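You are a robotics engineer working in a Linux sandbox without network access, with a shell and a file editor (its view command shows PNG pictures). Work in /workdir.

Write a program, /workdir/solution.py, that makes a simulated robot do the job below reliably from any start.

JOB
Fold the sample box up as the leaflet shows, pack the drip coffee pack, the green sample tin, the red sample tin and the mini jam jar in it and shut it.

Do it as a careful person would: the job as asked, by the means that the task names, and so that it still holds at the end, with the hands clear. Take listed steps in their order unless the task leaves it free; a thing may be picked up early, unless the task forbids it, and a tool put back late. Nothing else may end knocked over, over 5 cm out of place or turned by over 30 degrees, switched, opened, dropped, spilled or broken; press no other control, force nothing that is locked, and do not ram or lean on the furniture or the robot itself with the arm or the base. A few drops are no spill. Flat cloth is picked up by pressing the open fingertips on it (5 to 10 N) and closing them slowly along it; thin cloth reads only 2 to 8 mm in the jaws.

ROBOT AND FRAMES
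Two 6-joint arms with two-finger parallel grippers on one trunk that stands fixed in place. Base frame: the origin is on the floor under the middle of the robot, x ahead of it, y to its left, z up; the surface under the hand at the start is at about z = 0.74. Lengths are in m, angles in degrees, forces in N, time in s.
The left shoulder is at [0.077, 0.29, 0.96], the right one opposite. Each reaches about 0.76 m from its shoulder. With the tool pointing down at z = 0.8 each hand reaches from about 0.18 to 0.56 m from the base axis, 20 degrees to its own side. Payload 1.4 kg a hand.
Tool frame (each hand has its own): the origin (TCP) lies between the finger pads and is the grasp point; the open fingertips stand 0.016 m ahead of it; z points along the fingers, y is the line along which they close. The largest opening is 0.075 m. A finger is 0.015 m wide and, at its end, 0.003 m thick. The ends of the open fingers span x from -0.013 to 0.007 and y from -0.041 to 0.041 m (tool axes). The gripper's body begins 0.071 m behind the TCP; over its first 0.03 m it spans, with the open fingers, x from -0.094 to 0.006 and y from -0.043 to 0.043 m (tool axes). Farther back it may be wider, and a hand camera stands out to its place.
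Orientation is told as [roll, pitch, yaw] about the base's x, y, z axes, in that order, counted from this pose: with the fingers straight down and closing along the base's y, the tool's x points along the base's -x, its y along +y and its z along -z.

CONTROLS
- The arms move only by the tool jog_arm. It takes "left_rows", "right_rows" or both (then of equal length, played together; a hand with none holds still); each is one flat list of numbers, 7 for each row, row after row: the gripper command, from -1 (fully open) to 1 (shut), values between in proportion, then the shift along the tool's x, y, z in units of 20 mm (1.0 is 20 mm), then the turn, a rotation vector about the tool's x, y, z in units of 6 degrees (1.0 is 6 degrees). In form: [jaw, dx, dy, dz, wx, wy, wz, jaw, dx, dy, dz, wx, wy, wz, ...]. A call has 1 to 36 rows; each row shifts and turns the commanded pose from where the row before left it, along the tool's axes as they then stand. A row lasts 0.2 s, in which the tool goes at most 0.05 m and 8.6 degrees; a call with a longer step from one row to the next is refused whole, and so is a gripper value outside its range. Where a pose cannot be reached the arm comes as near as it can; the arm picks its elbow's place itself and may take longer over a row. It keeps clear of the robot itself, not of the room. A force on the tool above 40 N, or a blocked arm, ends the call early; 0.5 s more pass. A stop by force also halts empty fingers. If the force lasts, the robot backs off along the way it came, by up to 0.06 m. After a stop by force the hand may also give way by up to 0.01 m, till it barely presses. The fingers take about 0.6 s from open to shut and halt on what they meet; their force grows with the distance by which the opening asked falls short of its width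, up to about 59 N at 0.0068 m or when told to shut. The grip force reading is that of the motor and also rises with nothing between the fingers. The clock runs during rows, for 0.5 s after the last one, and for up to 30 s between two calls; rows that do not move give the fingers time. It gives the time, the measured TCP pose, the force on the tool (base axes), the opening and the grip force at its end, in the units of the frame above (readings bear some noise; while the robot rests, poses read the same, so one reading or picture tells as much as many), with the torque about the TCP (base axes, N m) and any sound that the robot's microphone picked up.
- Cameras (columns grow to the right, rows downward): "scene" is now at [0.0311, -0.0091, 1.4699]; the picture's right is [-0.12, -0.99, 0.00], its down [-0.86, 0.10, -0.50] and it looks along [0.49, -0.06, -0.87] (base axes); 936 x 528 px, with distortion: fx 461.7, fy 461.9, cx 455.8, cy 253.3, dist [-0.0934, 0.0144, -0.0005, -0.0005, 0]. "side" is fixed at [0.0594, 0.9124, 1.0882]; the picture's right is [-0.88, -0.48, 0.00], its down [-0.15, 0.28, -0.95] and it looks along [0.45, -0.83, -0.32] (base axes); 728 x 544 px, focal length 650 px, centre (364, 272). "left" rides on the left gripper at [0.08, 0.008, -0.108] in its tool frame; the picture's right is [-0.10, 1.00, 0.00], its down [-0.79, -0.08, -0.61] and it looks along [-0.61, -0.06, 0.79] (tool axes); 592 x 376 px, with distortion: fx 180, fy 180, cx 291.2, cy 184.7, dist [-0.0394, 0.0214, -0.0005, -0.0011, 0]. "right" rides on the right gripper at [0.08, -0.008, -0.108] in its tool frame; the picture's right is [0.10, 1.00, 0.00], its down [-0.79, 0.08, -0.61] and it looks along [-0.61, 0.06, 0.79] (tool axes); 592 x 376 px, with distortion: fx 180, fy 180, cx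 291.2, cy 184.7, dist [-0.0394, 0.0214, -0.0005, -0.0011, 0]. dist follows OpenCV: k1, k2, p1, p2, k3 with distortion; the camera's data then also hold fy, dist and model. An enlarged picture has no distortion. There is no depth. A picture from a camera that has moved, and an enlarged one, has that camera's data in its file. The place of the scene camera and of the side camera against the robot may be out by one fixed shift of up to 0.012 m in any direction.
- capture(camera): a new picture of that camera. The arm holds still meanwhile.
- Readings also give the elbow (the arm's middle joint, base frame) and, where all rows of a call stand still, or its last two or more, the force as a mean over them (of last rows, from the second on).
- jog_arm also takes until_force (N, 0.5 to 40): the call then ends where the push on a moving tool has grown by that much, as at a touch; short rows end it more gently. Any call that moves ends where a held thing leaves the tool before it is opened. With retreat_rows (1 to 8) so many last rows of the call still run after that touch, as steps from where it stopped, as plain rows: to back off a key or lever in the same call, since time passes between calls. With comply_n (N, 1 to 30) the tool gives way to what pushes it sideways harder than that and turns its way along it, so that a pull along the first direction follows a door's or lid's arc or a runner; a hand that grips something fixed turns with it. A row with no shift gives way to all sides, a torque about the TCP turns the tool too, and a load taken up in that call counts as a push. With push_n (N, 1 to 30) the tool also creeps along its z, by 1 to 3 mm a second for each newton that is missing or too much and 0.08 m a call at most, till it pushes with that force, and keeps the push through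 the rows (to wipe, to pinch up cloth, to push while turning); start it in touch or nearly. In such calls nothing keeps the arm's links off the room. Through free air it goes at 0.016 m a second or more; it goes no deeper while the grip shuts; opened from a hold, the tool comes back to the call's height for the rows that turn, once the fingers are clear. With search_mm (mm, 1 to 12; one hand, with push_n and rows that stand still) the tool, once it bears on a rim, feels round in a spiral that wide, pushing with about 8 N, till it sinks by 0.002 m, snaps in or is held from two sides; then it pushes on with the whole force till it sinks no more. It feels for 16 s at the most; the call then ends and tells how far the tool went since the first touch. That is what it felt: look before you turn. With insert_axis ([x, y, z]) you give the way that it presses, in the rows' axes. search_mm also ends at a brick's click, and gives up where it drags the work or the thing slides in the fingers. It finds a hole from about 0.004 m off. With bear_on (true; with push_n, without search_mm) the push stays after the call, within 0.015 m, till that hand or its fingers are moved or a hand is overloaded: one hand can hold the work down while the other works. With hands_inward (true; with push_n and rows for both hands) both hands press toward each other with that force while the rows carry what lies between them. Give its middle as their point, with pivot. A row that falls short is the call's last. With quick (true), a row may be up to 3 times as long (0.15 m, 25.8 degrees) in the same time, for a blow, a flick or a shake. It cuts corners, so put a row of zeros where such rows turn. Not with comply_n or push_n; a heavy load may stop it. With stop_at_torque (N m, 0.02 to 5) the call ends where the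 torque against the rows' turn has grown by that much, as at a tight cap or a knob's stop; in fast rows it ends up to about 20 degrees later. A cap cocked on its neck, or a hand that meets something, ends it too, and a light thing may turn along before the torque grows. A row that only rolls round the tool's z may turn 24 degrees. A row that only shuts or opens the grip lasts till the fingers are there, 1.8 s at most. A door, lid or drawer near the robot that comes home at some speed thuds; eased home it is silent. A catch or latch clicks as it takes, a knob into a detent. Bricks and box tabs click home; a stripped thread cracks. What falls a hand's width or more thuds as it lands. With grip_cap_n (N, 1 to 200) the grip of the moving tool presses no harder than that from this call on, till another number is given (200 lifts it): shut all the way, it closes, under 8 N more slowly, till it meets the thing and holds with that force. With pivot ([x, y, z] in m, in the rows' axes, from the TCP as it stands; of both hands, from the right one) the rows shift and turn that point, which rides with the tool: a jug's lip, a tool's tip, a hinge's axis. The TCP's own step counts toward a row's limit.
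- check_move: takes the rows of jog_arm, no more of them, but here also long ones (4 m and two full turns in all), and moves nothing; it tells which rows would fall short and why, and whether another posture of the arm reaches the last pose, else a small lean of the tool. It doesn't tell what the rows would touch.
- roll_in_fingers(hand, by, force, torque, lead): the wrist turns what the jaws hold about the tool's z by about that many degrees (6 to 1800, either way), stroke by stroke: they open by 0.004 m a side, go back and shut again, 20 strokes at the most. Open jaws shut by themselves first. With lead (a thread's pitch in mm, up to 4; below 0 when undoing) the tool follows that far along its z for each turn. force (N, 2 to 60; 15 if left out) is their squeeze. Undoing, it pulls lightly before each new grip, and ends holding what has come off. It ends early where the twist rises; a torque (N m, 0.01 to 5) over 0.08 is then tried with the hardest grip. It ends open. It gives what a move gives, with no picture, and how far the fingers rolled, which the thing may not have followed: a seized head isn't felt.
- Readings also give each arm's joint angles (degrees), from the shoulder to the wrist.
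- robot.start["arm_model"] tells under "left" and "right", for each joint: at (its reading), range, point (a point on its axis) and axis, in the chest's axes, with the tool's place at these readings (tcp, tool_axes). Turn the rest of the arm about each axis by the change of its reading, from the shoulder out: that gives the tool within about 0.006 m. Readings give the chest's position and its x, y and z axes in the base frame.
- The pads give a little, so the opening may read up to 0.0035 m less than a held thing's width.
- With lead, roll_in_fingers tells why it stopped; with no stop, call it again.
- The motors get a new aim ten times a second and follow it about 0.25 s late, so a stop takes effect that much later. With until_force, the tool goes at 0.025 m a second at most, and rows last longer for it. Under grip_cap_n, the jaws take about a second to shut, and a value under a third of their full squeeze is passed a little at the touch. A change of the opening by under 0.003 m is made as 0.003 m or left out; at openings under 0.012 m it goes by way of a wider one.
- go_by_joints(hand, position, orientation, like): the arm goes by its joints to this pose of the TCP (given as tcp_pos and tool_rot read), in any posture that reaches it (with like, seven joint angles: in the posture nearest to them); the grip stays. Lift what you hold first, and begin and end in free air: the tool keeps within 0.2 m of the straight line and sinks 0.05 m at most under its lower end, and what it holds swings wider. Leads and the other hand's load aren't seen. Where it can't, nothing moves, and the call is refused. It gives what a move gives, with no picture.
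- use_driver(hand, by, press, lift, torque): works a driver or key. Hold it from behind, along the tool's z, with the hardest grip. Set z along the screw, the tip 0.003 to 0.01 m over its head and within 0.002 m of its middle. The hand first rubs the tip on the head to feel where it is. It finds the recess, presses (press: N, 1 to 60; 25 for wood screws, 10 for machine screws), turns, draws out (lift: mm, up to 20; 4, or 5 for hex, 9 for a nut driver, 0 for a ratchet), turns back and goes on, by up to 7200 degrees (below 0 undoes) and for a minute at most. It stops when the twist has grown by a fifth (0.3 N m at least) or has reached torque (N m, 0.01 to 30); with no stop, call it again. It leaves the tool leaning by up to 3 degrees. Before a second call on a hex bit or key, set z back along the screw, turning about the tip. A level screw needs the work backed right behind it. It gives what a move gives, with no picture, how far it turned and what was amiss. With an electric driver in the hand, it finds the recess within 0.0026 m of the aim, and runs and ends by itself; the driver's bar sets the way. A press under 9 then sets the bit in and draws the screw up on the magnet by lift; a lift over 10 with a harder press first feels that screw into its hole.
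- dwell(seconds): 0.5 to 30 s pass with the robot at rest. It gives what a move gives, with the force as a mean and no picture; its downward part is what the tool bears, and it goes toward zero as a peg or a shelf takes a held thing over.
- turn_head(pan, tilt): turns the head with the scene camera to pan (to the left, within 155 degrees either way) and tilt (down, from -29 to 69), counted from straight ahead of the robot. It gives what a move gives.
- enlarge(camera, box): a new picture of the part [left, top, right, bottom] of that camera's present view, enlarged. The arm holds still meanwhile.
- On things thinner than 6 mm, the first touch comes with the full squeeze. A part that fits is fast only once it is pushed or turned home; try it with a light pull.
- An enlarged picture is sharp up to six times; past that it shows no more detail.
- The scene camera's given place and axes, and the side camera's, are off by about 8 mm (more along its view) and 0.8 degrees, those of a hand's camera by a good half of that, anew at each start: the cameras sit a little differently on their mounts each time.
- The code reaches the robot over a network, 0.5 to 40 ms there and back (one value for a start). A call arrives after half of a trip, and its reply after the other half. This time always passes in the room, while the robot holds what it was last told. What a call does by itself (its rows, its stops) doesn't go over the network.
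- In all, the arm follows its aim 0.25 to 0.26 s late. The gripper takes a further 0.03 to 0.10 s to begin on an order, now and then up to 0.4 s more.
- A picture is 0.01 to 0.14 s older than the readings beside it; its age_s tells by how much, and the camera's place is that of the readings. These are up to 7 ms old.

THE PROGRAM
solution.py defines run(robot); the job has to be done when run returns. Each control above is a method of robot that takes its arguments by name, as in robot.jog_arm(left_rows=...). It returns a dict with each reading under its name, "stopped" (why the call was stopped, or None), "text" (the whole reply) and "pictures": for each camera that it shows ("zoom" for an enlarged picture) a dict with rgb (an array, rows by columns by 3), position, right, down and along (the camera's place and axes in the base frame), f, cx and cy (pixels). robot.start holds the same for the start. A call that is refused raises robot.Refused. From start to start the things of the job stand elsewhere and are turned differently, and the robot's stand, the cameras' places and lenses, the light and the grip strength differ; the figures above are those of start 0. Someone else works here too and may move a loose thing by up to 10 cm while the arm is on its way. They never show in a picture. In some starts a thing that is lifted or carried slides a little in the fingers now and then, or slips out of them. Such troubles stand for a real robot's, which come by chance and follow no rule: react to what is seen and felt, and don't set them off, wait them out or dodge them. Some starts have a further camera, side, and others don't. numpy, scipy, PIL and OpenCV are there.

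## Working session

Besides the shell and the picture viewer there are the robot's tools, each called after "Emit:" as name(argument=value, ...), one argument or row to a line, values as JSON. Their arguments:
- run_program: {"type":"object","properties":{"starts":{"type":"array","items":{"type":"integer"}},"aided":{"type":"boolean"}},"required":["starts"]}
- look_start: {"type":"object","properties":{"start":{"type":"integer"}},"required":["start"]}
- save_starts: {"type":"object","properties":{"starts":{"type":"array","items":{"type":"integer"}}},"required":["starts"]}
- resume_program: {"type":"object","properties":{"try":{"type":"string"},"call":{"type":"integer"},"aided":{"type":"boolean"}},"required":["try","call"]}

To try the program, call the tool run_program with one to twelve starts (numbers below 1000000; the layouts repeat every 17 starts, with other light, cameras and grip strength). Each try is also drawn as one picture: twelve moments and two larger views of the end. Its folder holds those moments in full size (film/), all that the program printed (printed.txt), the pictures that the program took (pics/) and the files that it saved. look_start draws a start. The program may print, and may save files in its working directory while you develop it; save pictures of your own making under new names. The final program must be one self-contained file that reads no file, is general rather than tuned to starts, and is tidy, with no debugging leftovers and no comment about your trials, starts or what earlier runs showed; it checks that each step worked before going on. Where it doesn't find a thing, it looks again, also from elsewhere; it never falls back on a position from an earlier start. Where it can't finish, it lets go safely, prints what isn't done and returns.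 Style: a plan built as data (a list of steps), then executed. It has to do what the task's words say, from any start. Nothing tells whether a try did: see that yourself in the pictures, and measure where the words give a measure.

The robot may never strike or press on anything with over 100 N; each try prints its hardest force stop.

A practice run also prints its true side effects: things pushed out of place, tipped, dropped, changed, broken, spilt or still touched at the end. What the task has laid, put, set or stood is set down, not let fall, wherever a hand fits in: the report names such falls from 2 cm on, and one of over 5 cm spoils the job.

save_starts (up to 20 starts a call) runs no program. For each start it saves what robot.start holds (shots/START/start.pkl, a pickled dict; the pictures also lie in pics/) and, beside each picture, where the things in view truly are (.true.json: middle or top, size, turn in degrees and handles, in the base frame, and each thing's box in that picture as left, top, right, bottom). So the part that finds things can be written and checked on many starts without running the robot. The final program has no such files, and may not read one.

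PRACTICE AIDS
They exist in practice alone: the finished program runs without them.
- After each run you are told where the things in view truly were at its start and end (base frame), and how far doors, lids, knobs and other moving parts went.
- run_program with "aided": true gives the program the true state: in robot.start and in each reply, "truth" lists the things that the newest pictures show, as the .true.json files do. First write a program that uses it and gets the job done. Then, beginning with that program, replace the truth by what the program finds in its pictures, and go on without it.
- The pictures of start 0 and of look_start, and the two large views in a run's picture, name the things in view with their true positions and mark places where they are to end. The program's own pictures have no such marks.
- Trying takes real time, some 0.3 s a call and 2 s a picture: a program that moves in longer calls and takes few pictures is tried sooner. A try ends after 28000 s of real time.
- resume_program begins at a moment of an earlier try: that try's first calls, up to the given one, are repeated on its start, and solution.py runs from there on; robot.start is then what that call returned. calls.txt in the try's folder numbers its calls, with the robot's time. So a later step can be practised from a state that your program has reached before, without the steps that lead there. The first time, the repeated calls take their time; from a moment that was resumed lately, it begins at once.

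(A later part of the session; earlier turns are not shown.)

```bash
cd /workdir; cat src/d_job.py src/f_fold.py src/z_plan.py dev/tail.py; cat dev/build.sh dev/logs.sh
```

```text
# ------------------------------------------------------------------ looking at the work

class Job:
    """The robot, and what is known about the things before it."""

    def __init__(self, robot):
        self.link = Link(robot)
        self.left, self.right = self.hands = [Hand(self.link, name) for name in HANDS]
        self.box = Box((0.4, 0.15), 0)
        self.samples = samples()
        self.head_error = (NONE, NONE)
        self.table = self.room = self.pan = self.station = None

    def park(self, hand, wide=False):
        """Take a hand out of the other's way or, if `wide`, out of the scene camera's too."""
        side = 1 if hand is self.left else -1
        place = (0.25, 0.46 * side, 0.96) if wide else (0.27, 0.15 + 0.33 * side, 0.92)
        if np.linalg.norm(hand.tip() - place) > 0.04:
            hand.rise(0.12)
            hand.swing_to(Aim(np.array(place), tool(), hand.width))

    def overview(self):
        """A picture of the scene camera, whose own error is taken out."""
        view = View(self.link.picture("scene"), self.table)
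        view.nudge(*self.head_error)
        view.sway = (0.004, 0.2)
        for solid in self.left.solids() + self.right.solids():
            view.hide(solid, 2)
        self.table = view.classify().table
        return view

    def look(self, hand):
        """A picture of one hand's camera, with the other hand left out."""
        return hand.look((self.right if hand is self.left else self.left).solids())

    def stand_back(self):
        """A picture of the scene camera with both hands out of its way."""
        for hand in self.hands:
            self.park(hand, wide=True)
        return self.overview()

    def watch(self, hand, pose, unsure=()):
        """Bring a hand to the aim `pose(box)` and measure the box and the `unsure` creases from there."""
        for attempt in range(4):
            hand.travel(hand.drawn_in(pose(self.box).raised(0.02 * (attempt % 2))))
            found = fit_box([self.overview(), self.look(hand)], self.box, unsure)
            if found:
                shifted = np.linalg.norm(pose(found).tip - pose(self.box).tip) > 0.03
                self.box = found
                if not shifted:
                    return
            elif attempt:
                self.park(hand, wide=True)
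                self.box = fit_box([self.overview()], self.box, unsure) or self.box
        raise Trouble("the box is lost from sight")


def find_blank(job):
    """Find the flat blank; its place in the scene picture fixes the common frame."""
    for job.pan in (8, 25, -8):
        job.link.call("turn_head", pan=job.pan, tilt=62)
        view = job.stand_back()
        eye, axes = view.eye, view.axes
        search_box(view, job.box, range(-180, 180, 4))
        view.sway = (0.008, 0.8)
        (share,), (count,) = refine([view], job.box, (11, 7, 3, 3))
        if share > 0.7 and count > 120:
            job.head_error = (view.eye - eye, axes @ between(axes, view.axes))
            job.room = Room(view)
            return
    raise Trouble("the flat box is not to be seen")


def calibrate(job, side):
    """Calibrate one arm by pictures of the flat blank from several postures."""
    hand = getattr(job, side)
    y = job.box.centre[1]
    if hand is job.left:
        y = np.clip(y, 0.08, 0.25)
        poses = [(0.40, y + 0.05, tool(0, -10, 0)), (0.39, y + 0.12, tool(30, -15, 0)),
                 (0.39, y - 0.04, tool(-35, -15, 0)), (0.37, y + 0.12, tool(0, -10, 80)),
                 (0.36, y, turn(Y, 25) @ tool(0, -10, -90)), (0.44, y + 0.08, turn(Y, -30) @ tool(0, 0, -90)),
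                 (0.38, y + 0.15, tool(0, -5, -60))]
    else:
        y = np.clip(y - 0.13, -0.1, 0.08)
        poses = [(0.39, y, tool(0, -20, 15)), (0.38, y, turn(X, 45) @ tool(0, -28, 0)),
                 (0.37, y - 0.05, turn(X, -15) @ tool(0, -22, 0)), (0.36, y + 0.04, tool(0, -35, 90)),
                 (0.34, y, turn(Y, -20) @ tool(0, -25, 90)), (0.36, y - 0.03, tool(10, -10, -45)),
                 (0.40, y, tool(20, -25, 45))]
    seen, good = [], []
    for x, y, axes in poses:
        aim = Aim(np.array([x, y, TABLE + 0.115]), axes, 0.04)
        if not hand.can(aim):
            continue
        hand.swing_to(aim)
        hand.move(aim)
        seen.append(hand.look())
        good = [view for view in seen if place_camera(hand, view, job.box, len(good))]
        if good:
            errors = hand.calibrate(good)
    job.park(hand, wide=True)
    if len(good) < 4 or np.median(errors) > 0.003:
        raise Trouble(f"the {side} arm could not be calibrated")


def place_camera(hand, view, box, known):
    """Fit a view's camera to the blank, from the pose that `known` earlier views foretell."""
    doubt = 4.0 if known < 2 else 1.5
    view.sway, tries = (0.004 * doubt, doubt), []
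    for spin in np.radians(doubt) * np.vstack([NONE, np.eye(3), -np.eye(3)]):
        view.eye, view.axes = hand.camera_pose(view.joints, view.mounted)
        view.nudge(NONE, spin)
        (share,), (count,) = refine([view], box.copy(), (34, 22, 14, 8, 4, 2, 2), slide=1e-5)
        tries.append((count, share, view.eye, view.axes))
    count, share, view.eye, view.axes = max(tries, key=lambda t: t[0])
    return share > 0.7 and count > 50



# ------------------------------------------------------------------ folding the panels

def span(length, inset, angle, roll):
    """Opening at which the outer finger holds a panel at an angle, the inner one `inset` inside its crease."""
    if angle - roll < 90:
        return length * cos(angle - roll) + inset * cos(roll) + HALF
    return (inset * sin(angle) + HALF) / sin(angle - roll)


def stroke(hand, plane, length, angle, lean, top, last_roll=40, dwell=5, press=22):
    """Bend a panel up by one stroke, to `top` at the most.

    The inner finger pins the card beside the crease.  The outer one closes on the panel's
    edge and lifts it as the hand rolls about the inner fingertip."""
    flat = angle < 13
    angle = 0 if flat else angle
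    roll = first_roll = -2.3 if flat else np.interp(angle, [13, 35, 70], [-0.5, 1, 12])
    inset = min(0.045, (OPEN - 0.0055 - length * cos(angle - roll)) / cos(roll))
    aim = Aim(plane.at(-inset, HALF), plane.axes(roll, lean), OPEN, -plane.outer)
    hand.insist(aim.raised(0.008))
    hand.settle()

    def pressing(force, share):
        return hand.bearable(aim.but(force=-force * Z, torque=np.cross(share * OPEN * plane.out, -force * Z), rows=2))

    hand.insist(pressing(7, 0.5), pressing(press + 2, 0.5 * flat))
    hand.trim = np.zeros(6)
    aim = aim.but(tip=hand.tip(aim.finger))
    inset = np.clip(-plane.of(aim.tip)[0], inset - 0.004, inset + 0.002)
    hand.insist(pressing(press + 2, 0.5 * flat).but(width=span(length, inset, angle, roll), squeeze=0.008, rows=4), rest=3, grip=12)
    edge = length * sin(angle - roll) - inset * sin(roll)

    def bending(roll, angle, least):
        width = span(length, inset, angle, roll)
        return hand.bearable(aim.but(axes=plane.axes(roll, lean), width=width, force=-press * Z,
                                     squeeze=np.clip(width - least, 0, 0.007)))

    aims = []
    for roll in first_roll + (last_roll - first_roll) * np.array([0.06, 0.17, 0.3, 0.43, 0.56, 0.68, 0.8, 0.9, 1]):
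        angle = np.clip(roll + np.degrees(np.arcsin(min(1, (inset * sin(roll) + edge) / length))), angle, roll + 75)
        aims.append(bending(roll, min(angle, top), span(length, inset, top, roll)))
        if angle > top - 8:
            break
    if hand.move(*aims, step=0.02, swing=8, grip=12) and (angle - roll > 42 or angle > top - 8):
        least = span(length, inset, top, roll)
        hand.move(*[bending(roll, a, least - 0.003) for a in np.linspace(min(angle, top), top, 6)[1:]], step=0.02, rest=2, grip=18)
        if dwell and hand.width < least + 0.004:
            hand.link.wait(dwell)
    width, back = hand.width, max(first_roll, 4)
    aim = aim.but(tip=hand.tip(aim.finger))
    opening = [aim.but(axes=plane.axes(roll - (roll - back) * k / 8, lean), width=width + (OPEN - width) * k / 4, force=-11 * Z)
               for k in range(1, 5)]
    aim = aim.but(axes=plane.axes(back, lean))
    hand.insist(*opening, aim.but(force=-8 * Z), aim, aim.raised(0.008), step=0.02, rest=0)


def fold(job, name, goal, top, along=0.0, lean=0, **options):
    """Fold a panel up with the left hand till it stays at `goal` or more."""
    def over(box):
        plane = Plane(box, name, along)
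        return Aim(plane.at(0.005, 0.075), plane.axes(0, lean))

    for _ in range(14):
        job.watch(job.left, over, {name: (0, 110)})
        if job.box.angle[name] >= goal:
            return
        if not bring_back(job):
            stroke(job.left, Plane(job.box, name, along), length_of(name), job.box.angle[name], lean, top, **options)
    raise Trouble(f"the {name} does not stay up")


def hold_down(job, hand, place, axes, width, force=20):
    """Press the card to the table, so that the other hand can work on it."""
    def landing(box):
        return Aim(box.at(*place, HALF), box.axes @ axes, width)

    job.watch(hand, lambda box: landing(box).raised(0.075))
    if bring_back(job):
        job.watch(hand, lambda box: landing(box).raised(0.075))
    aim = landing(job.box)
    hand.insist(aim.raised(0.01), aim.but(force=-4 * Z, rows=2))
    hand.insist(hand.bearable(aim.but(tip=hand.tip(), force=-force * Z)), step=0.015)


def hold_base(job):
    hold_down(job, job.left, (0.025, 0.02), turn(X, -8) @ tool(0, -15, 0), 0.012)


def release_base(job):
    """Take the left hand away backward, since the right one may be close by."""
    hand = job.left
    away = hand.aim.raised(0.075).but(axes=turn(job.box.axes[:, 0], -17) @ hand.aim.axes)
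    hand.insist(hand.aim.raised(0), hand.aim.raised(0.02), away.but(tip=away.tip + 0.02 * job.box.axes[:, 1]), rest=0)
    job.park(hand)


def fold_ear(job, side, end, goal):
    """Sweep an ear in with one finger; a back ear is then pinched flat to its wall, to set it."""
    name, s, e = f"{side} {end} ear", 1 if side == "right" else -1, 1 if end == "back" else -1
    hand = job.left if end == "back" else job.right
    sweeping = turn(Y, 6 * s) @ tool(0, -30 * (e < 0), 90)
    pinching = turn(X, -16) @ tool(0, 0, 90)

    def aim(box, out, inward, axes=sweeping, finger=-s, width=0.045, push=(0, 0), height=0.01, **more):
        """`out` runs from the ear's crease along its wall, `inward` toward the box's middle."""
        lead = 0 if axes is pinching else 0.0065 if e > 0 else 0.016
        return Aim(box.at(s * (0.0865 - inward), e * (0.076 + lead + out), height), box.axes @ axes, width, finger,
                   box.axes @ [-s * push[1], e * push[0], 0], **more)

    for attempt in range(5):
        job.watch(hand, lambda box: aim(box, 0.034, -0.02, height=0.075), {name: (0, 130 if attempt else 20)})
        angle, at = job.box.angle[name], partial(aim, job.box)
        if angle >= goal:
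            return
        if angle < 45 or end == "front":
            hand.insist(at(0.034, -0.02, height=0.013))
            hand.settle(0.004)
            hand.trim = np.zeros(6)
            arc = [at(*0.034 * ray(a), push=2.2 * ray(a + 90)) for a in range(15, 91, 15)]
            hand.move(at(0.034, -0.005), *arc, at(-0.006, 0.034, push=(-2.2, 0)), at(-0.019, 0.031, push=(-2.4, 0)), step=0.02, rest=2)
            if end == "front":
                job.link.wait(5)
            hand.insist(at(-0.002, 0.034, push=(-1.2, 0)), at(0.012, 0.034, push=(-0.5, 0)), at(0.028, 0.03), step=0.025, rest=0)
        if end == "back":
            at = partial(at, axes=pinching, finger=s, width=0.055, height=0.014)
            hand.insist(at(0.042, 0.032))
            hand.settle(0.004)
            hand.trim = np.zeros(6)
            hand.move(at(0.01, 0.03, push=(-2, 0)), at(-0.02, 0.03, push=(-2.5, 0)), step=0.02)
            hand.move(at(-0.02, 0.028, width=0.034, push=(-2, 0), rows=2), at(-0.02, 0.012, width=0.014, push=(-1, 0), rows=3), rest=4, grip=10)
            job.link.wait(5)
            hand.insist(at(-0.02, 0.03, rows=3), at(0.022, 0.03), rest=0)
        hand.let_go()
    raise Trouble(f"the {name} does not stay in")


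def fold_back_ears(job):
    hold_down(job, job.right, (0, -0.15), tool(0, -28, 90), OPEN)
    for side in ("right", "left"):
        fold_ear(job, side, "back", 85)
    job.right.let_go()


def fold_front_ears(job):
    hold_base(job)
    for side in ("right", "left"):
        fold_ear(job, side, "front", 60)
    job.left.let_go()
    job.park(job.right)


# --------------------------------------------------------------------------- the plan

PLAN = [
    ("find the flat box", find_blank),
    ("calibrate the left arm", partial(calibrate, side="left")),
    ("calibrate the right arm", partial(calibrate, side="right")),
    ("find the samples", find_samples),
    ("clear the work place", clear_work_place),
    ("lay the blank out", partial(move_box, pose=first_pose)),
    ("fold the right wall up", partial(fold, name="right wall", goal=72, top=138)),
    ("set the box straight", partial(move_box, pose=folding_pose)),
    ("fold the left wall up", partial(fold, name="left wall", goal=72, top=138, lean=-15)),
    ("fold the back ears in", fold_back_ears),
    ("fold the front ears in", fold_front_ears),
    ("crease the wall top", partial(fold, name="wall top", goal=14, top=78, along=-0.01, lean=-11, last_roll=31, dwell=0)),
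    ("close the front wall", close_front_wall),
]


# ============ dev harness ============
import pickle, glob, time, traceback, os, copy
np.set_printoptions(precision=1, suppress=True, linewidth=220)
_log = open('log.txt', 'w'); _views = []; _truth = {}; _J = [None]; _t0 = time.time()
SH = {'left side': 'left wall', 'right side': 'right wall', 'lid flap': 'flap', 'left lid wing': 'left wing', 'right lid wing': 'right wing'}
AB = {'left wall': 'L', 'right wall': 'R', 'left front ear': 'LFe', 'right front ear': 'RFe', 'left back ear': 'LBe', 'right back ear': 'RBe', 'front wall': 'F', 'wall top': 'T', 'inner wall': 'I', 'back wall': 'B', 'lid': 'Lid', 'flap': 'Fl', 'left wing': 'LW', 'right wing': 'RW'}
def log(*a): print(f"{_J[0].link.state['time_s']:.0f}" if _J[0] else '', *a, file=_log, flush=True)
def _note(r):
    for t in r.get('truth', []):
        n = t['name'].replace('sample box ', ''); n = SH.get(n, n)
        if n == 'sample tin':
            old = [k for k in _truth if k.startswith('tin')]
            n = min(old, key=lambda k: np.linalg.norm(np.subtract(_truth[k]['centre'], t['centre']))) if old else 'tin0'
            if old and len(old) < 2 and np.linalg.norm(np.subtract(_truth[n]['centre'], t['centre'])) > 0.04: n = 'tin1'
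        _truth[n] = t
def true_box():
    if 'sample box' not in _truth: return None
    t = _truth['sample box']; b = Box(t['centre'], t['yaw'])
    for k in NAMES[1:]: b.angle[k] = _truth.get(k, {}).get('now', 0.)
    return b
def st(*names):
    b = true_box()
    if b is None: return ''
    return f"[{b.centre[0]:.3f} {b.centre[1]:.3f} y{b.yaw:.0f} t{_truth['sample box']['tilt']} " + ' '.join(f'{v}={b.angle[k]:.0f}' for k, v in AB.items() if v in names or k in names or (not names and abs(b.angle[k]) > 1.5)) + ']'
TRACE = {}; _calls = [0]; _last = ['']
def _call(self, control, _f=Link.call, **kw):
    try: r = _f(self, control, **kw)
    except self.robot.Refused as e: log('   !! refused', control, str(e)[:140]); raise
    _note(r); _calls[0] += 1
    odd = [str(v) for k, v in r.items() if ('reach' in k or k == 'stopped') and v] + [l for l in r['text'].split('\n') if l.startswith('heard')]
    msg = ' '.join(odd).split(' (the readings')[0].split('; ')[0].replace('the force on the tool passed its limit at', 'force')[:100]
    if odd and not ('would meet' in msg and _last[0] == 'meet'): log('   !!', msg, [f.name for f in traceback.extract_stack() if f.name not in ('move', 'insist', '_call', 'follow')][-1])
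    for key, (names, ax) in TRACE.items():
        if key in str(_step[0]) and control == 'jog_arm':
            J = _J[0]; h = J.left if 'left_rows' in kw else J.right; fn = [f.name for f in traceback.extract_stack() if f.name not in ('move', 'insist', '_call', 'follow', 'settle')][-1]
            if fn in ('travel', 'rise', 'hold_down', 'let_go'): continue
            tip = lambda f: (J.box.of(h.tip(f))[ax] * 1000).round().astype(int)
            log('    ', fn[:6], tip(1), tip(-1), f'w{h.width * 1000:.0f} g{r[h.name + "_grasp_force"]:.0f}', ((true_box().centre - J.box.centre)[:2] * 1000).round().astype(int) if _truth else '', st(*names.split()).split(' t')[-1][:-1])
    _last[0] = 'meet' if 'would meet' in msg else ''
    return r
Link.call = _call
def _picture(self, camera):
    r = self.robot.capture(camera=camera); _note(r); p = r['pictures'][camera]; _calls[0] += 1; J = _J[0]
    rec = dict(camera=camera, pic={**p, 'rgb': cv2.imencode('.jpg', np.asarray(p['rgb'], np.uint8), [1, 97, cv2.IMWRITE_JPEG_SAMPLING_FACTOR, cv2.IMWRITE_JPEG_SAMPLING_FACTOR_444])[1]}, truth=dict(_truth), fresh=[t['name'] for t in r.get('truth', [])], job=_snap(J, 'room'), step=_step[0])
    with open('views.pkl', 'ab') as f: pickle.dump(rec, f)
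    return p
Link.picture = _picture
def _plain(o):
    if isinstance(o, (list, tuple)): return type(o)(_plain(v) for v in o)
    if isinstance(o, dict): return {k: _plain(v) for k, v in o.items()}
    if type(o).__name__ in ('Hand', 'Arm', 'Box', 'Aim', 'Sample', 'Room'): return {'__class__': type(o).__name__, **{k: _plain(v) for k, v in vars(o).items() if k not in ('link', 'tint')}}
    return copy.deepcopy(o)
def _live(o, link):
    if isinstance(o, (list, tuple)): return type(o)(_live(v, link) for v in o)
    if isinstance(o, dict) and '__class__' in o:
        x = object.__new__(globals()[o['__class__']]); vars(x).update({k: _live(v, link) for k, v in o.items() if k != '__class__'})
        if o['__class__'] == 'Hand': x.link = link
        if o['__class__'] == 'Sample': y = [s for s in samples() if s.name == x.name][0]; vars(y).update({k: v for k, v in vars(x).items() if k not in ('slot', 'grip', 'size', 'neck')}); return y
        return x
    if isinstance(o, dict): return {k: _live(v, link) for k, v in o.items()}
    return o
def _snap(J, *skip):
    d = _plain({k: v for k, v in vars(J).items() if k not in ('link', 'hands') + skip})
    return d, {k: v for k, v in J.link.state.items() if k not in ('pictures', 'truth')}
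def _restore(snap, robot):
    J = object.__new__(Job); J.link = Link(robot); J.link.state = {**snap[1], **robot.start}
    vars(J).update(_live(snap[0], J.link)); J.hands = [J.left, J.right]; return J
_step = [0]
def dev_run(robot, stop=99, extra=None):
    first = 0
    if robot.start['time_s'] > 0:
        best = None
        for f in sorted(glob.glob('/workdir/runs/*/steps.pkl'))[::-1][:40]:
            if os.path.getsize(f) < 10: continue
            for s in pickle.load(open(f, 'rb')):
                d = abs(s['job'][1]['time_s'] - robot.start['time_s'])
                if d < 2.5 and all(np.allclose(s['job'][1][h + '_tcp_pos'], robot.start[h + '_tcp_pos'], atol=4e-3) for h in HANDS) and (best is None or d < best[0] - 1e-6): best = d, f, s
        s = best[2]; J = _J[0] = _restore(s['job'], robot); _truth.update(s['truth']); _calls[0] = s['call']
        first = [p[0] for p in PLAN].index(s['name']) if s['name'] in [p[0] for p in PLAN] else s['step']; log('resumed', best[1], s['name'], round(best[0], 2))
    else: J = _J[0] = Job(robot)
    _note(robot.start); steps = []
    for i in range(first, len(PLAN) + 1):
        name = PLAN[i][0] if i < len(PLAN) else 'end'; _step[0] = name
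        steps.append(dict(step=i, name=name, job=_snap(J), truth=dict(_truth), call=_calls[0])); pickle.dump(steps, open('steps.pkl', 'wb'))
        log(f'== {i} {name} (call {_calls[0]}, real {time.time() - _t0:.0f})', st())
        if i == len(PLAN) or i >= stop: break
        try: PLAN[i][1](J)
        except Exception as e:
            log('FAILED', repr(e), [(f.name, f.lineno) for f in traceback.extract_tb(e.__traceback__)][1:], st()); return
    if extra: extra(J)
def _cal(self, views, _f=Hand.calibrate):
    e = _f(self, views)
    if len(views) > 6 or e.max() > 0.004: log('cal', self.name, len(views), self.arm.offsets, self.arm.shift * 1000, self.mount[:3] * 1000, np.degrees(self.mount[3:]), e * 1000)
    return e
Hand.calibrate = _cal
def _fit(view, box, unsure, _f=fit_box):
    with open('views.pkl', 'ab') as f: pickle.dump(dict(fit=len(view), box=_plain(box), unsure=unsure, truth=dict(_truth), step=_step[0]), f)
    t = time.process_time(); b = _f(view, box, unsure); T = true_box()
    if b is None: log('  fit FAILED', st()); return b
    s = f'  fit {(b.centre - box.centre)[:2] * 1000} {b.yaw - box.yaw:.0f}'
    if T: s += f' err {(b.centre - T.centre)[:2] * 1000} {b.yaw - T.yaw:.1f} ' + ' '.join(f'{AB[k]}={b.angle[k]:.0f}/{T.angle[k]:.0f}' for k in NAMES[1:] if k in unsure or abs(b.angle[k] - T.angle[k]) > 6)
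    else: s += ' ' + ' '.join(f'{AB[k]}={b.angle[k]:.0f}' for k in unsure)
    log(s, f'({time.process_time() - t:.1f}s)'); return b
fit_box = _fit
def true_sample(s):
    c = [t for k, t in _truth.items() if s.name.split()[-1] in k and 'centre' in t]
    return min(c, key=lambda t: np.linalg.norm(t['centre'][:2] - s.place[:2])) if c else None
def _fs(view, s, reach, twirl=9, _f=fit_sample):
    p = s.place; c = _f(view, s, reach, twirl); t = true_sample(s)
    if c < 0.9 or (t and np.linalg.norm(s.place[:2] - t['centre'][:2]) > 0.02) or (t and t['tilt']) or not t: log(f'  {s.name} {c:.2f} {s.place[:2] * 1000} moved {(s.place - p)[:2] * 1000}', f"err {(s.place[:2] - t['centre'][:2]) * 1000} z{t['centre'][2]} t{t['tilt']}" if t else '')
    return c
fit_sample = _fs
def _holds(hand, s, _f=holds):
    ok = _f(hand, s)
    if not ok: log('  not held', hand.width)
    return ok
holds = _holds
cd /workdir; cat src/*.py dev/tail.py /tmp/body.py > solution.py; python3 -m py_compile solution.py
# logs of the newest batch
n=$(ls /workdir/runs | tail -1 | cut -d_ -f1); for d in /workdir/runs/${n}_*; do echo "#### $(basename $d)"; cat $d/log.txt | grep -v "${2:-zzzz}" | cut -c1-${1:-150}; done
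```

```bash
cd /workdir; ls runs | tail -14; sh dev/logs.sh 125 | sed -n '1,75p'; echo; grep -n "" runs/097_start7/log.txt | sed -n '/close the front/,$p' | cut -c1-125 | head -50
```

```text
095_start7
096_start1
096_start3
096_start7
096_start9
097_start1
097_start12
097_start3
097_start7
098_start3
099_start3
100_start3
101_start3
102_start3
#### 102_start3
464 resumed /workdir/runs/101_start3/steps.pkl close the front wall 0.0
464 == 12 close the front wall (call 353, real 0) [0.409 0.158 y1 t0 L=75 R=74 LFe=75 RFe=74 LBe=93 RBe=95 T=30]
466   fit [-0.4 -0.2] 0 err [-3.  -0.1] -0.2  (0.1s)
472   fit [-0.5  2.5] -0 err [-3.5  4.3] -0.4 F=2/0 T=24/30 (0.9s)
474      crease [-168   47] [-201   10] w50 g0 [ 3 -4] 0 L=75 R=74 LFe=75 RFe=74 F=0 T=30 I=-1
476      crease [-130   43] [-163    6] w50 g0 [ 3 -4] 0 L=75 R=74 LFe=75 RFe=74 F=0 T=30 I=-1
479      crease [-151   27] [-153   25] w3 g25 [ 3 -4] 0 L=75 R=74 LFe=75 RFe=74 F=6 T=38 I=-0
480      crease [-144   29] [-146   28] w2 g24 [ 3 -4] 0 L=75 R=74 LFe=75 RFe=74 F=-0 T=54 I=8
482      crease [-131   33] [-134   33] w2 g24 [ 3 -4] 0 L=75 R=74 LFe=75 RFe=74 F=-0 T=76 I=12
483    !! row 3 (row 3: the arm would meet the other arm crease_front_wall
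483      crease [-121   33] [-124   34] w2 g25 [ 3 -4] 0 L=75 R=74 LFe=75 RFe=74 F=-0 T=92 I=12
483      crease [-121   33] [-124   34] w2 g25 [ 3 -4] 0 L=75 R=74 LFe=75 RFe=74 F=-0 T=92 I=12
488      crease [-130   32] [-132   32] w2 g24 [ 3 -4] 0 L=75 R=74 LFe=75 RFe=74 F=-0 T=83 I=6
489      crease [-130   33] [-132   33] w2 g24 [ 3 -4] 0 L=75 R=74 LFe=75 RFe=74 F=0 T=82 I=6
490      crease [-124   52] [-126   52] w2 g24 [ 3 -4] 0 L=75 R=74 LFe=75 RFe=74 F=21 T=69 I=3
491      crease [-121   57] [-124   57] w2 g25 [ 3 -4] 0 L=75 R=74 LFe=75 RFe=74 F=27 T=63 I=2
492    !! row 2 (row 2: the arm would meet the other arm crease_front_wall
492      crease [-105   72] [-108   72] w2 g25 [ 3 -4] 0 L=75 R=74 LFe=75 RFe=74 F=49 T=50 I=-0
492      crease [-97  80] [-99  80] w2 g25 [ 1 -1] 1 L=74 R=72 LFe=77 RFe=76 F=56 T=42 I=-1
493      crease [-95  81] [-98  82] w2 g24 [ 1 -1] 1 L=73 R=72 LFe=77 RFe=77 F=57 T=41 I=-2
499      crease [-88 100] [-112   97] w24 g0 [ 1 -1] 0 L=73 R=71 LFe=75 RFe=74 F=30 T=52 I=1
501   fit [-4.6 -2.2] -1 err [-6.  -0.9] 0.3 F=43/30 T=33/52 (2.9s)
507      raise_ [-122   24] [-122   24] w0 g0 [6 2] 0 L=73 R=71 LFe=75 RFe=74 F=20 T=66 I=1
508      raise_ [-126   12] [-126   12] w0 g0 [6 2] 0 L=73 R=71 LFe=75 RFe=74 F=6 T=67 I=1
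509      raise_ [-126    7] [-126    7] w0 g0 [6 2] 0 L=73 R=71 LFe=75 RFe=74 F=-0 T=67 I=1
510      raise_ [-125    7] [-125    7] w0 g0 [6 3] 0 L=73 R=71 LFe=75 RFe=74 F=-0 T=67 I=1
511      raise_ [-121   18] [-121   18] w0 g0 [6 5] 0 L=73 R=71 LFe=75 RFe=74 F=14 T=69 I=1
512      raise_ [-99  46] [-99  46] w0 g1 [6 5] 0 L=73 R=71 LFe=75 RFe=74 F=52 T=68 I=1
512      raise_ [-87  52] [-87  52] w0 g0 [6 5] 0 L=72 R=69 LFe=82 RFe=81 F=69 T=58 I=1
513      raise_ [-91  50] [-91  50] w0 g0 [6 5] 0 L=72 R=69 LFe=80 RFe=79 F=65 T=58 I=1
514      raise_ [-92  50] [-92  50] w0 g0 [6 5] 0 L=72 R=69 LFe=79 RFe=78 F=62 T=57 I=1
515      raise_ [-92  50] [-92  50] w0 g0 [6 5] 0 L=72 R=69 LFe=79 RFe=78 F=62 T=57 I=1
516      raise_ [-82  82] [-96  29] w55 g0 [6 5] 0 L=72 R=69 LFe=75 RFe=74 F=54 T=60 I=2
516      raise_ [-78  88] [-93  34] w55 g1 [6 5] 0 L=72 R=69 LFe=75 RFe=74 F=55 T=60 I=2
518      roll_i [-61  85] [-90  33] w59 g0 [6 5] 0 L=72 R=69 LFe=78 RFe=78 F=61 T=69 I=3
518      roll_i [-46  78] [-83  32] w60 g1 [6 5] 0 L=72 R=70 LFe=90 RFe=92 F=70 T=73 I=5
519      roll_i [-46  78] [-84  32] w60 g1 [6 5] 0 L=72 R=70 LFe=90 RFe=92 F=70 T=73 I=5
520      roll_i [-39  70] [-79  32] w56 g2 [6 5] 0 L=74 R=72 LFe=105 RFe=108 F=79 T=74 I=6
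521      roll_i [-39  70] [-80  32] w56 g3 [6 5] 0 L=74 R=72 LFe=105 RFe=108 F=79 T=74 I=6
522      roll_i [-36  64] [-77  33] w52 g2 [6 5] 0 L=77 R=75 LFe=115 RFe=118 F=85 T=74 I=6
522      roll_i [-36  65] [-78  33] w52 g2 [6 5] 0 L=77 R=75 LFe=115 RFe=118 F=85 T=74 I=6
523      roll_i [-32  59] [-73  35] w47 g3 [6 5] 0 L=83 R=82 LFe=127 RFe=131 F=93 T=74 I=6
524      roll_i [-33  59] [-73  36] w47 g4 [6 5] 0 L=83 R=82 LFe=127 RFe=132 F=93 T=75 I=7
525      roll_i [-36  58] [-74  44] w40 g3 [6 5] 0 L=84 R=83 LFe=128 RFe=132 F=93 T=74 I=9
526      roll_i [-35  58] [-73  44] w40 g3 [6 5] 0 L=84 R=83 LFe=128 RFe=132 F=93 T=74 I=9
527      roll_i [-52  60] [-91  32] w48 g3 [6 5] 0 L=84 R=82 LFe=103 RFe=108 F=76 T=86 I=8
528      roll_i [-52  59] [-91  32] w48 g3 [6 5] 0 L=84 R=82 LFe=102 RFe=107 F=75 T=87 I=8
529      roll_i [-40  53] [-82  31] w48 g2 [6 5] 0 L=90 R=90 LFe=119 RFe=126 F=88 T=87 I=8
530      roll_i [-40  53] [-82  31] w48 g2 [6 5] 0 L=90 R=90 LFe=119 RFe=126 F=88 T=87 I=8
531      roll_i [-39  53] [-78  40] w41 g3 [6 5] 0 L=89 R=92 LFe=90 RFe=125 F=87 T=89 I=8
532      roll_i [-40  53] [-79  40] w41 g2 [6 5] 0 L=89 R=92 LFe=90 RFe=125 F=87 T=89 I=8
533      roll_i [-54  55] [-93  28] w48 g2 [6 5] 0 L=90 R=90 LFe=89 RFe=104 F=76 T=96 I=8
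534      roll_i [-52  54] [-95  32] w48 g2 [6 5] 0 L=90 R=90 LFe=89 RFe=104 F=76 T=95 I=9
534      roll_i [-50  54] [-93  34] w47 g1 [6 5] 0 L=90 R=90 LFe=90 RFe=105 F=77 T=95 I=10
536      roll_i [-49  53] [-88  43] w40 g1 [6 5] 0 L=90 R=91 LFe=91 RFe=106 F=77 T=94 I=12
536      roll_i [-49  53] [-88  43] w40 g0 [6 5] 0 L=90 R=91 LFe=91 RFe=106 F=77 T=93 I=13
538      releas [49 74] [38 79] w12 g0 [6 5] 0 L=90 R=91 LFe=92 RFe=107 F=78 T=92 I=14
543      close_ [-50 128] [-89 118] w40 g0 [ 6 20] 0 L=78 R=75 LFe=78 RFe=77 F=51 T=54 I=3
547   fit [ 5.1 20.6] -2 err [-0.9  0.7] 0.2 T=37/54 I=16/3 (0.1s)
549   fit [-0.3  1. ] -0 err [-1.3  1.7] 0.0 T=37/54 I=16/3 (0.1s)
550      steer_ [ 0 33] [ 0 32] w40 g0 [ 1 -2] 0 L=78 R=75 LFe=78 RFe=77 F=51 T=54 I=3
555      steer_ [ 1 29] [ 1 29] w2 g19 [-1 -2] 0 L=78 R=89 LFe=77 RFe=86 F=49 T=54 I=3
556      steer_ [-14  32] [-14  32] w2 g19 [  6 -20] 1 L=78 R=89 LFe=77 RFe=86 F=49 T=54 I=3
558      steer_ [-13  62] [-15  63] w39 g0 [  6 -20] 0 L=78 R=75 LFe=77 RFe=77 F=49 T=54 I=3
559   fit [0.6 2.1] -0 err [-1.4  2.1] -0.3 T=38/54 I=17/3 (0.1s)
562   fit [-0.8  0.3] 0 err [-2.2  2.3] -0.1 T=37/54 I=17/3 (0.1s)
568   fit [-0.9  1. ] -0 err [-3.1  3.4] -0.2 F=49/49 T=43/54 I=18/3 (0.8s)
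571      raise_ [-118   22] [-118   22] w0 g40 [ 3 -3] 0 L=78 R=75 LFe=77 RFe=77 F=49 T=54 I=3
572      raise_ [-105   33] [-105   33] w0 g40 [ 3 -3] 0 L=77 R=75 LFe=78 RFe=77 F=53 T=54 I=3
572      raise_ [-105   33] [-105   33] w0 g39 [ 3 -3] 0 L=77 R=75 LFe=78 RFe=77 F=54 T=54 I=3
574      raise_ [-95  39] [-95  39] w0 g40 [ 3 -3] 0 L=75 R=72 LFe=83 RFe=82 F=70 T=54 I=3
574      raise_ [-98  39] [-98  39] w0 g40 [ 3 -3] 0 L=75 R=72 LFe=83 RFe=82 F=69 T=54 I=3
575      raise_ [-93  34] [-93  34] w0 g40 [ 3 -3] 0 L=74 R=72 LFe=83 RFe=82 F=70 T=54 I=3
576      raise_ [-93  35] [-93  35] w0 g40 [ 3 -3] 0 L=74 R=72 LFe=83 RFe=82 F=70 T=54 I=3

57:568 == 12 close the front wall (call 438, real 513) [0.409 0.159 y0 t0 L=79 R=78 LFe=74 RFe=72 LBe=93 RBe=94 T=22 I=5]
58:572   fit [0.  0.8] -0 err [-2.3  2.9] 0.1  (0.1s)
59:578   fit [ 0.2 -3.1] 0 err [-2.2  2.7] 0.1 F=-1/0 T=25/22 (0.4s)
60:582      roll_f [-190    7] [-190    7] w0 g38 0 L=79 R=78 LFe=74 RFe=72 F=0 T=22 I=5
61:583      roll_f [-179    7] [-179    7] w0 g38 0 L=79 R=78 LFe=74 RFe=72 F=0 T=22 I=5
62:584      roll_f [-152   46] [-152   46] w0 g38 0 L=79 R=78 LFe=74 RFe=72 F=14 T=38 I=10
63:585      roll_f [-139   63] [-148   51] w15 g0 0 L=79 R=78 LFe=74 RFe=72 F=28 T=39 I=10
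64:586      roll_f [-125   74] [-151   44] w40 g0 0 L=79 R=78 LFe=74 RFe=72 F=37 T=42 I=12
65:587      roll_f [-107   80] [-133   45] w44 g0 0 L=77 R=75 LFe=76 RFe=75 F=49 T=43 I=12
66:588      roll_f [-88  86] [-105   34] w55 g1 0 L=76 R=73 LFe=80 RFe=79 F=60 T=43 I=12
67:589      roll_f [-79  87] [-101   37] w55 g0 0 L=75 R=72 LFe=82 RFe=81 F=67 T=41 I=12
68:590      roll_f [-63  89] [-91  39] w58 g0 0 L=74 R=72 LFe=86 RFe=85 F=78 T=38 I=11
69:591      roll_f [-51  83] [-90  40] w58 g1 0 L=75 R=73 LFe=89 RFe=91 F=81 T=46 I=15
70:592      roll_f [-48  73] [-89  44] w50 g2 0 L=77 R=75 LFe=93 RFe=96 F=82 T=54 I=17
71:593      roll_f [-51  62] [-87  43] w41 g2 0 L=81 R=80 LFe=97 RFe=99 F=82 T=64 I=20
72:594      roll_f [-58  49] [-90  38] w34 g3 0 L=90 R=91 LFe=91 RFe=93 F=78 T=87 I=24
73:595      roll_f [-51  20] [-82  18] w31 g1 0 L=90 R=90 LFe=90 RFe=90 F=89 T=96 I=56
74:596      roll_f [-51  17] [-82  14] w31 g1 0 L=90 R=90 LFe=90 RFe=90 F=88 T=96 I=54
75:596      roll_f [-46   5] [-80   4] w34 g0 0 L=90 R=90 LFe=90 RFe=90 F=89 T=96 I=57
76:597      roll_f [-47   5] [-81   4] w34 g1 0 L=90 R=90 LFe=90 RFe=90 F=89 T=96 I=57
77:598    !! row 1 (row 1: the arm would meet the other arm latch_front_wall
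78:598      latch_ [-48   4] [-80   3] w32 g9 0 L=90 R=90 LFe=90 RFe=90 F=89 T=96 I=58
79:599      latch_ [-49   3] [-81   3] w32 g10 0 L=90 R=90 LFe=90 RFe=90 F=89 T=96 I=58
80:600      latch_ [-49   4] [-81   4] w32 g9 0 L=90 R=90 LFe=90 RFe=90 F=89 T=96 I=58
81:602      latch_ [-66   4] [-81   5] w15 g12 0 L=88 R=88 LFe=90 RFe=90 F=90 T=70 I=103
82:603    !! row 2 (row 2: the arm would meet the other arm latch_front_wall
83:603      latch_ [-64   4] [-94   6] w30 g0 0 L=88 R=88 LFe=90 RFe=90 F=90 T=71 I=104
84:604      latch_ [-65   4] [-95   6] w30 g0 0 L=88 R=88 LFe=90 RFe=90 F=90 T=71 I=104
85:605      latch_ [-65   4] [-95   6] w30 g0 0 L=88 R=88 LFe=90 RFe=90 F=90 T=71 I=104
86:606      latch_ [-65   4] [-95   6] w30 g0 0 L=88 R=88 LFe=90 RFe=90 F=90 T=71 I=104
87:608      latch_ [-71   4] [-81   4] w10 g27 0 L=88 R=88 LFe=90 RFe=90 F=90 T=70 I=110
88:609    !! row 3 (row 3: the arm would meet the other arm latch_front_wall
89:609      latch_ [-70   3] [-91   5] w21 g0 0 L=88 R=88 LFe=90 RFe=90 F=90 T=74 I=107
90:610      latch_ [-70   3] [-91   5] w20 g0 0 L=88 R=88 LFe=90 RFe=90 F=90 T=74 I=106
91:610      latch_ [-72   3] [-83   4] w12 g0 0 L=88 R=88 LFe=90 RFe=90 F=90 T=74 I=106
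92:612      latch_ [-71   3] [-81   4] w10 g6 0 L=89 R=89 LFe=90 RFe=90 F=90 T=74 I=106
93:613      latch_ [-72   3] [-81   4] w10 g5 0 L=89 R=89 LFe=90 RFe=90 F=90 T=76 I=104
94:614      latch_ [-70   3] [-99   3] w30 g0 0 L=89 R=89 LFe=90 RFe=90 F=90 T=77 I=104
95:615      latch_ [-68   3] [-98   4] w30 g0 0 L=89 R=89 LFe=90 RFe=90 F=90 T=77 I=103
96:618      latch_ [-72   3] [-81   3] w9 g28 0 L=89 R=89 LFe=90 RFe=90 F=90 T=77 I=103
97:619      latch_ [-70   4] [-91   4] w20 g0 0 L=89 R=89 LFe=90 RFe=90 F=90 T=77 I=102
98:622      latch_ [-73   5] [-82   4] w10 g16 0 L=89 R=89 LFe=90 RFe=90 F=90 T=78 I=102
99:624      latch_ [-72   3] [-81   3] w10 g17 0 L=89 R=89 LFe=90 RFe=90 F=90 T=79 I=102
100:625    !! row 4 (row 4: the arm would meet the other arm latch_front_wall
101:625      latch_ [-68   3] [-97   6] w29 g0 0 L=89 R=89 LFe=90 RFe=90 F=90 T=79 I=100
102:626      latch_ [-67   2] [-96   7] w29 g0 0 L=89 R=89 LFe=90 RFe=90 F=90 T=79 I=100
103:627    !! row 2 (row 2: the arm would meet the other arm latch_front_wall
104:627      latch_ [-67   3] [-96   8] w29 g0 0 L=89 R=89 LFe=90 RFe=90 F=90 T=79 I=100
105:628      latch_ [-67   3] [-96   8] w29 g0 0 L=89 R=89 LFe=90 RFe=90 F=90 T=79 I=100
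106:630      latch_ [-69   3] [-82   4] w13 g28 0 L=89 R=89 LFe=90 RFe=90 F=90 T=79 I=101
```

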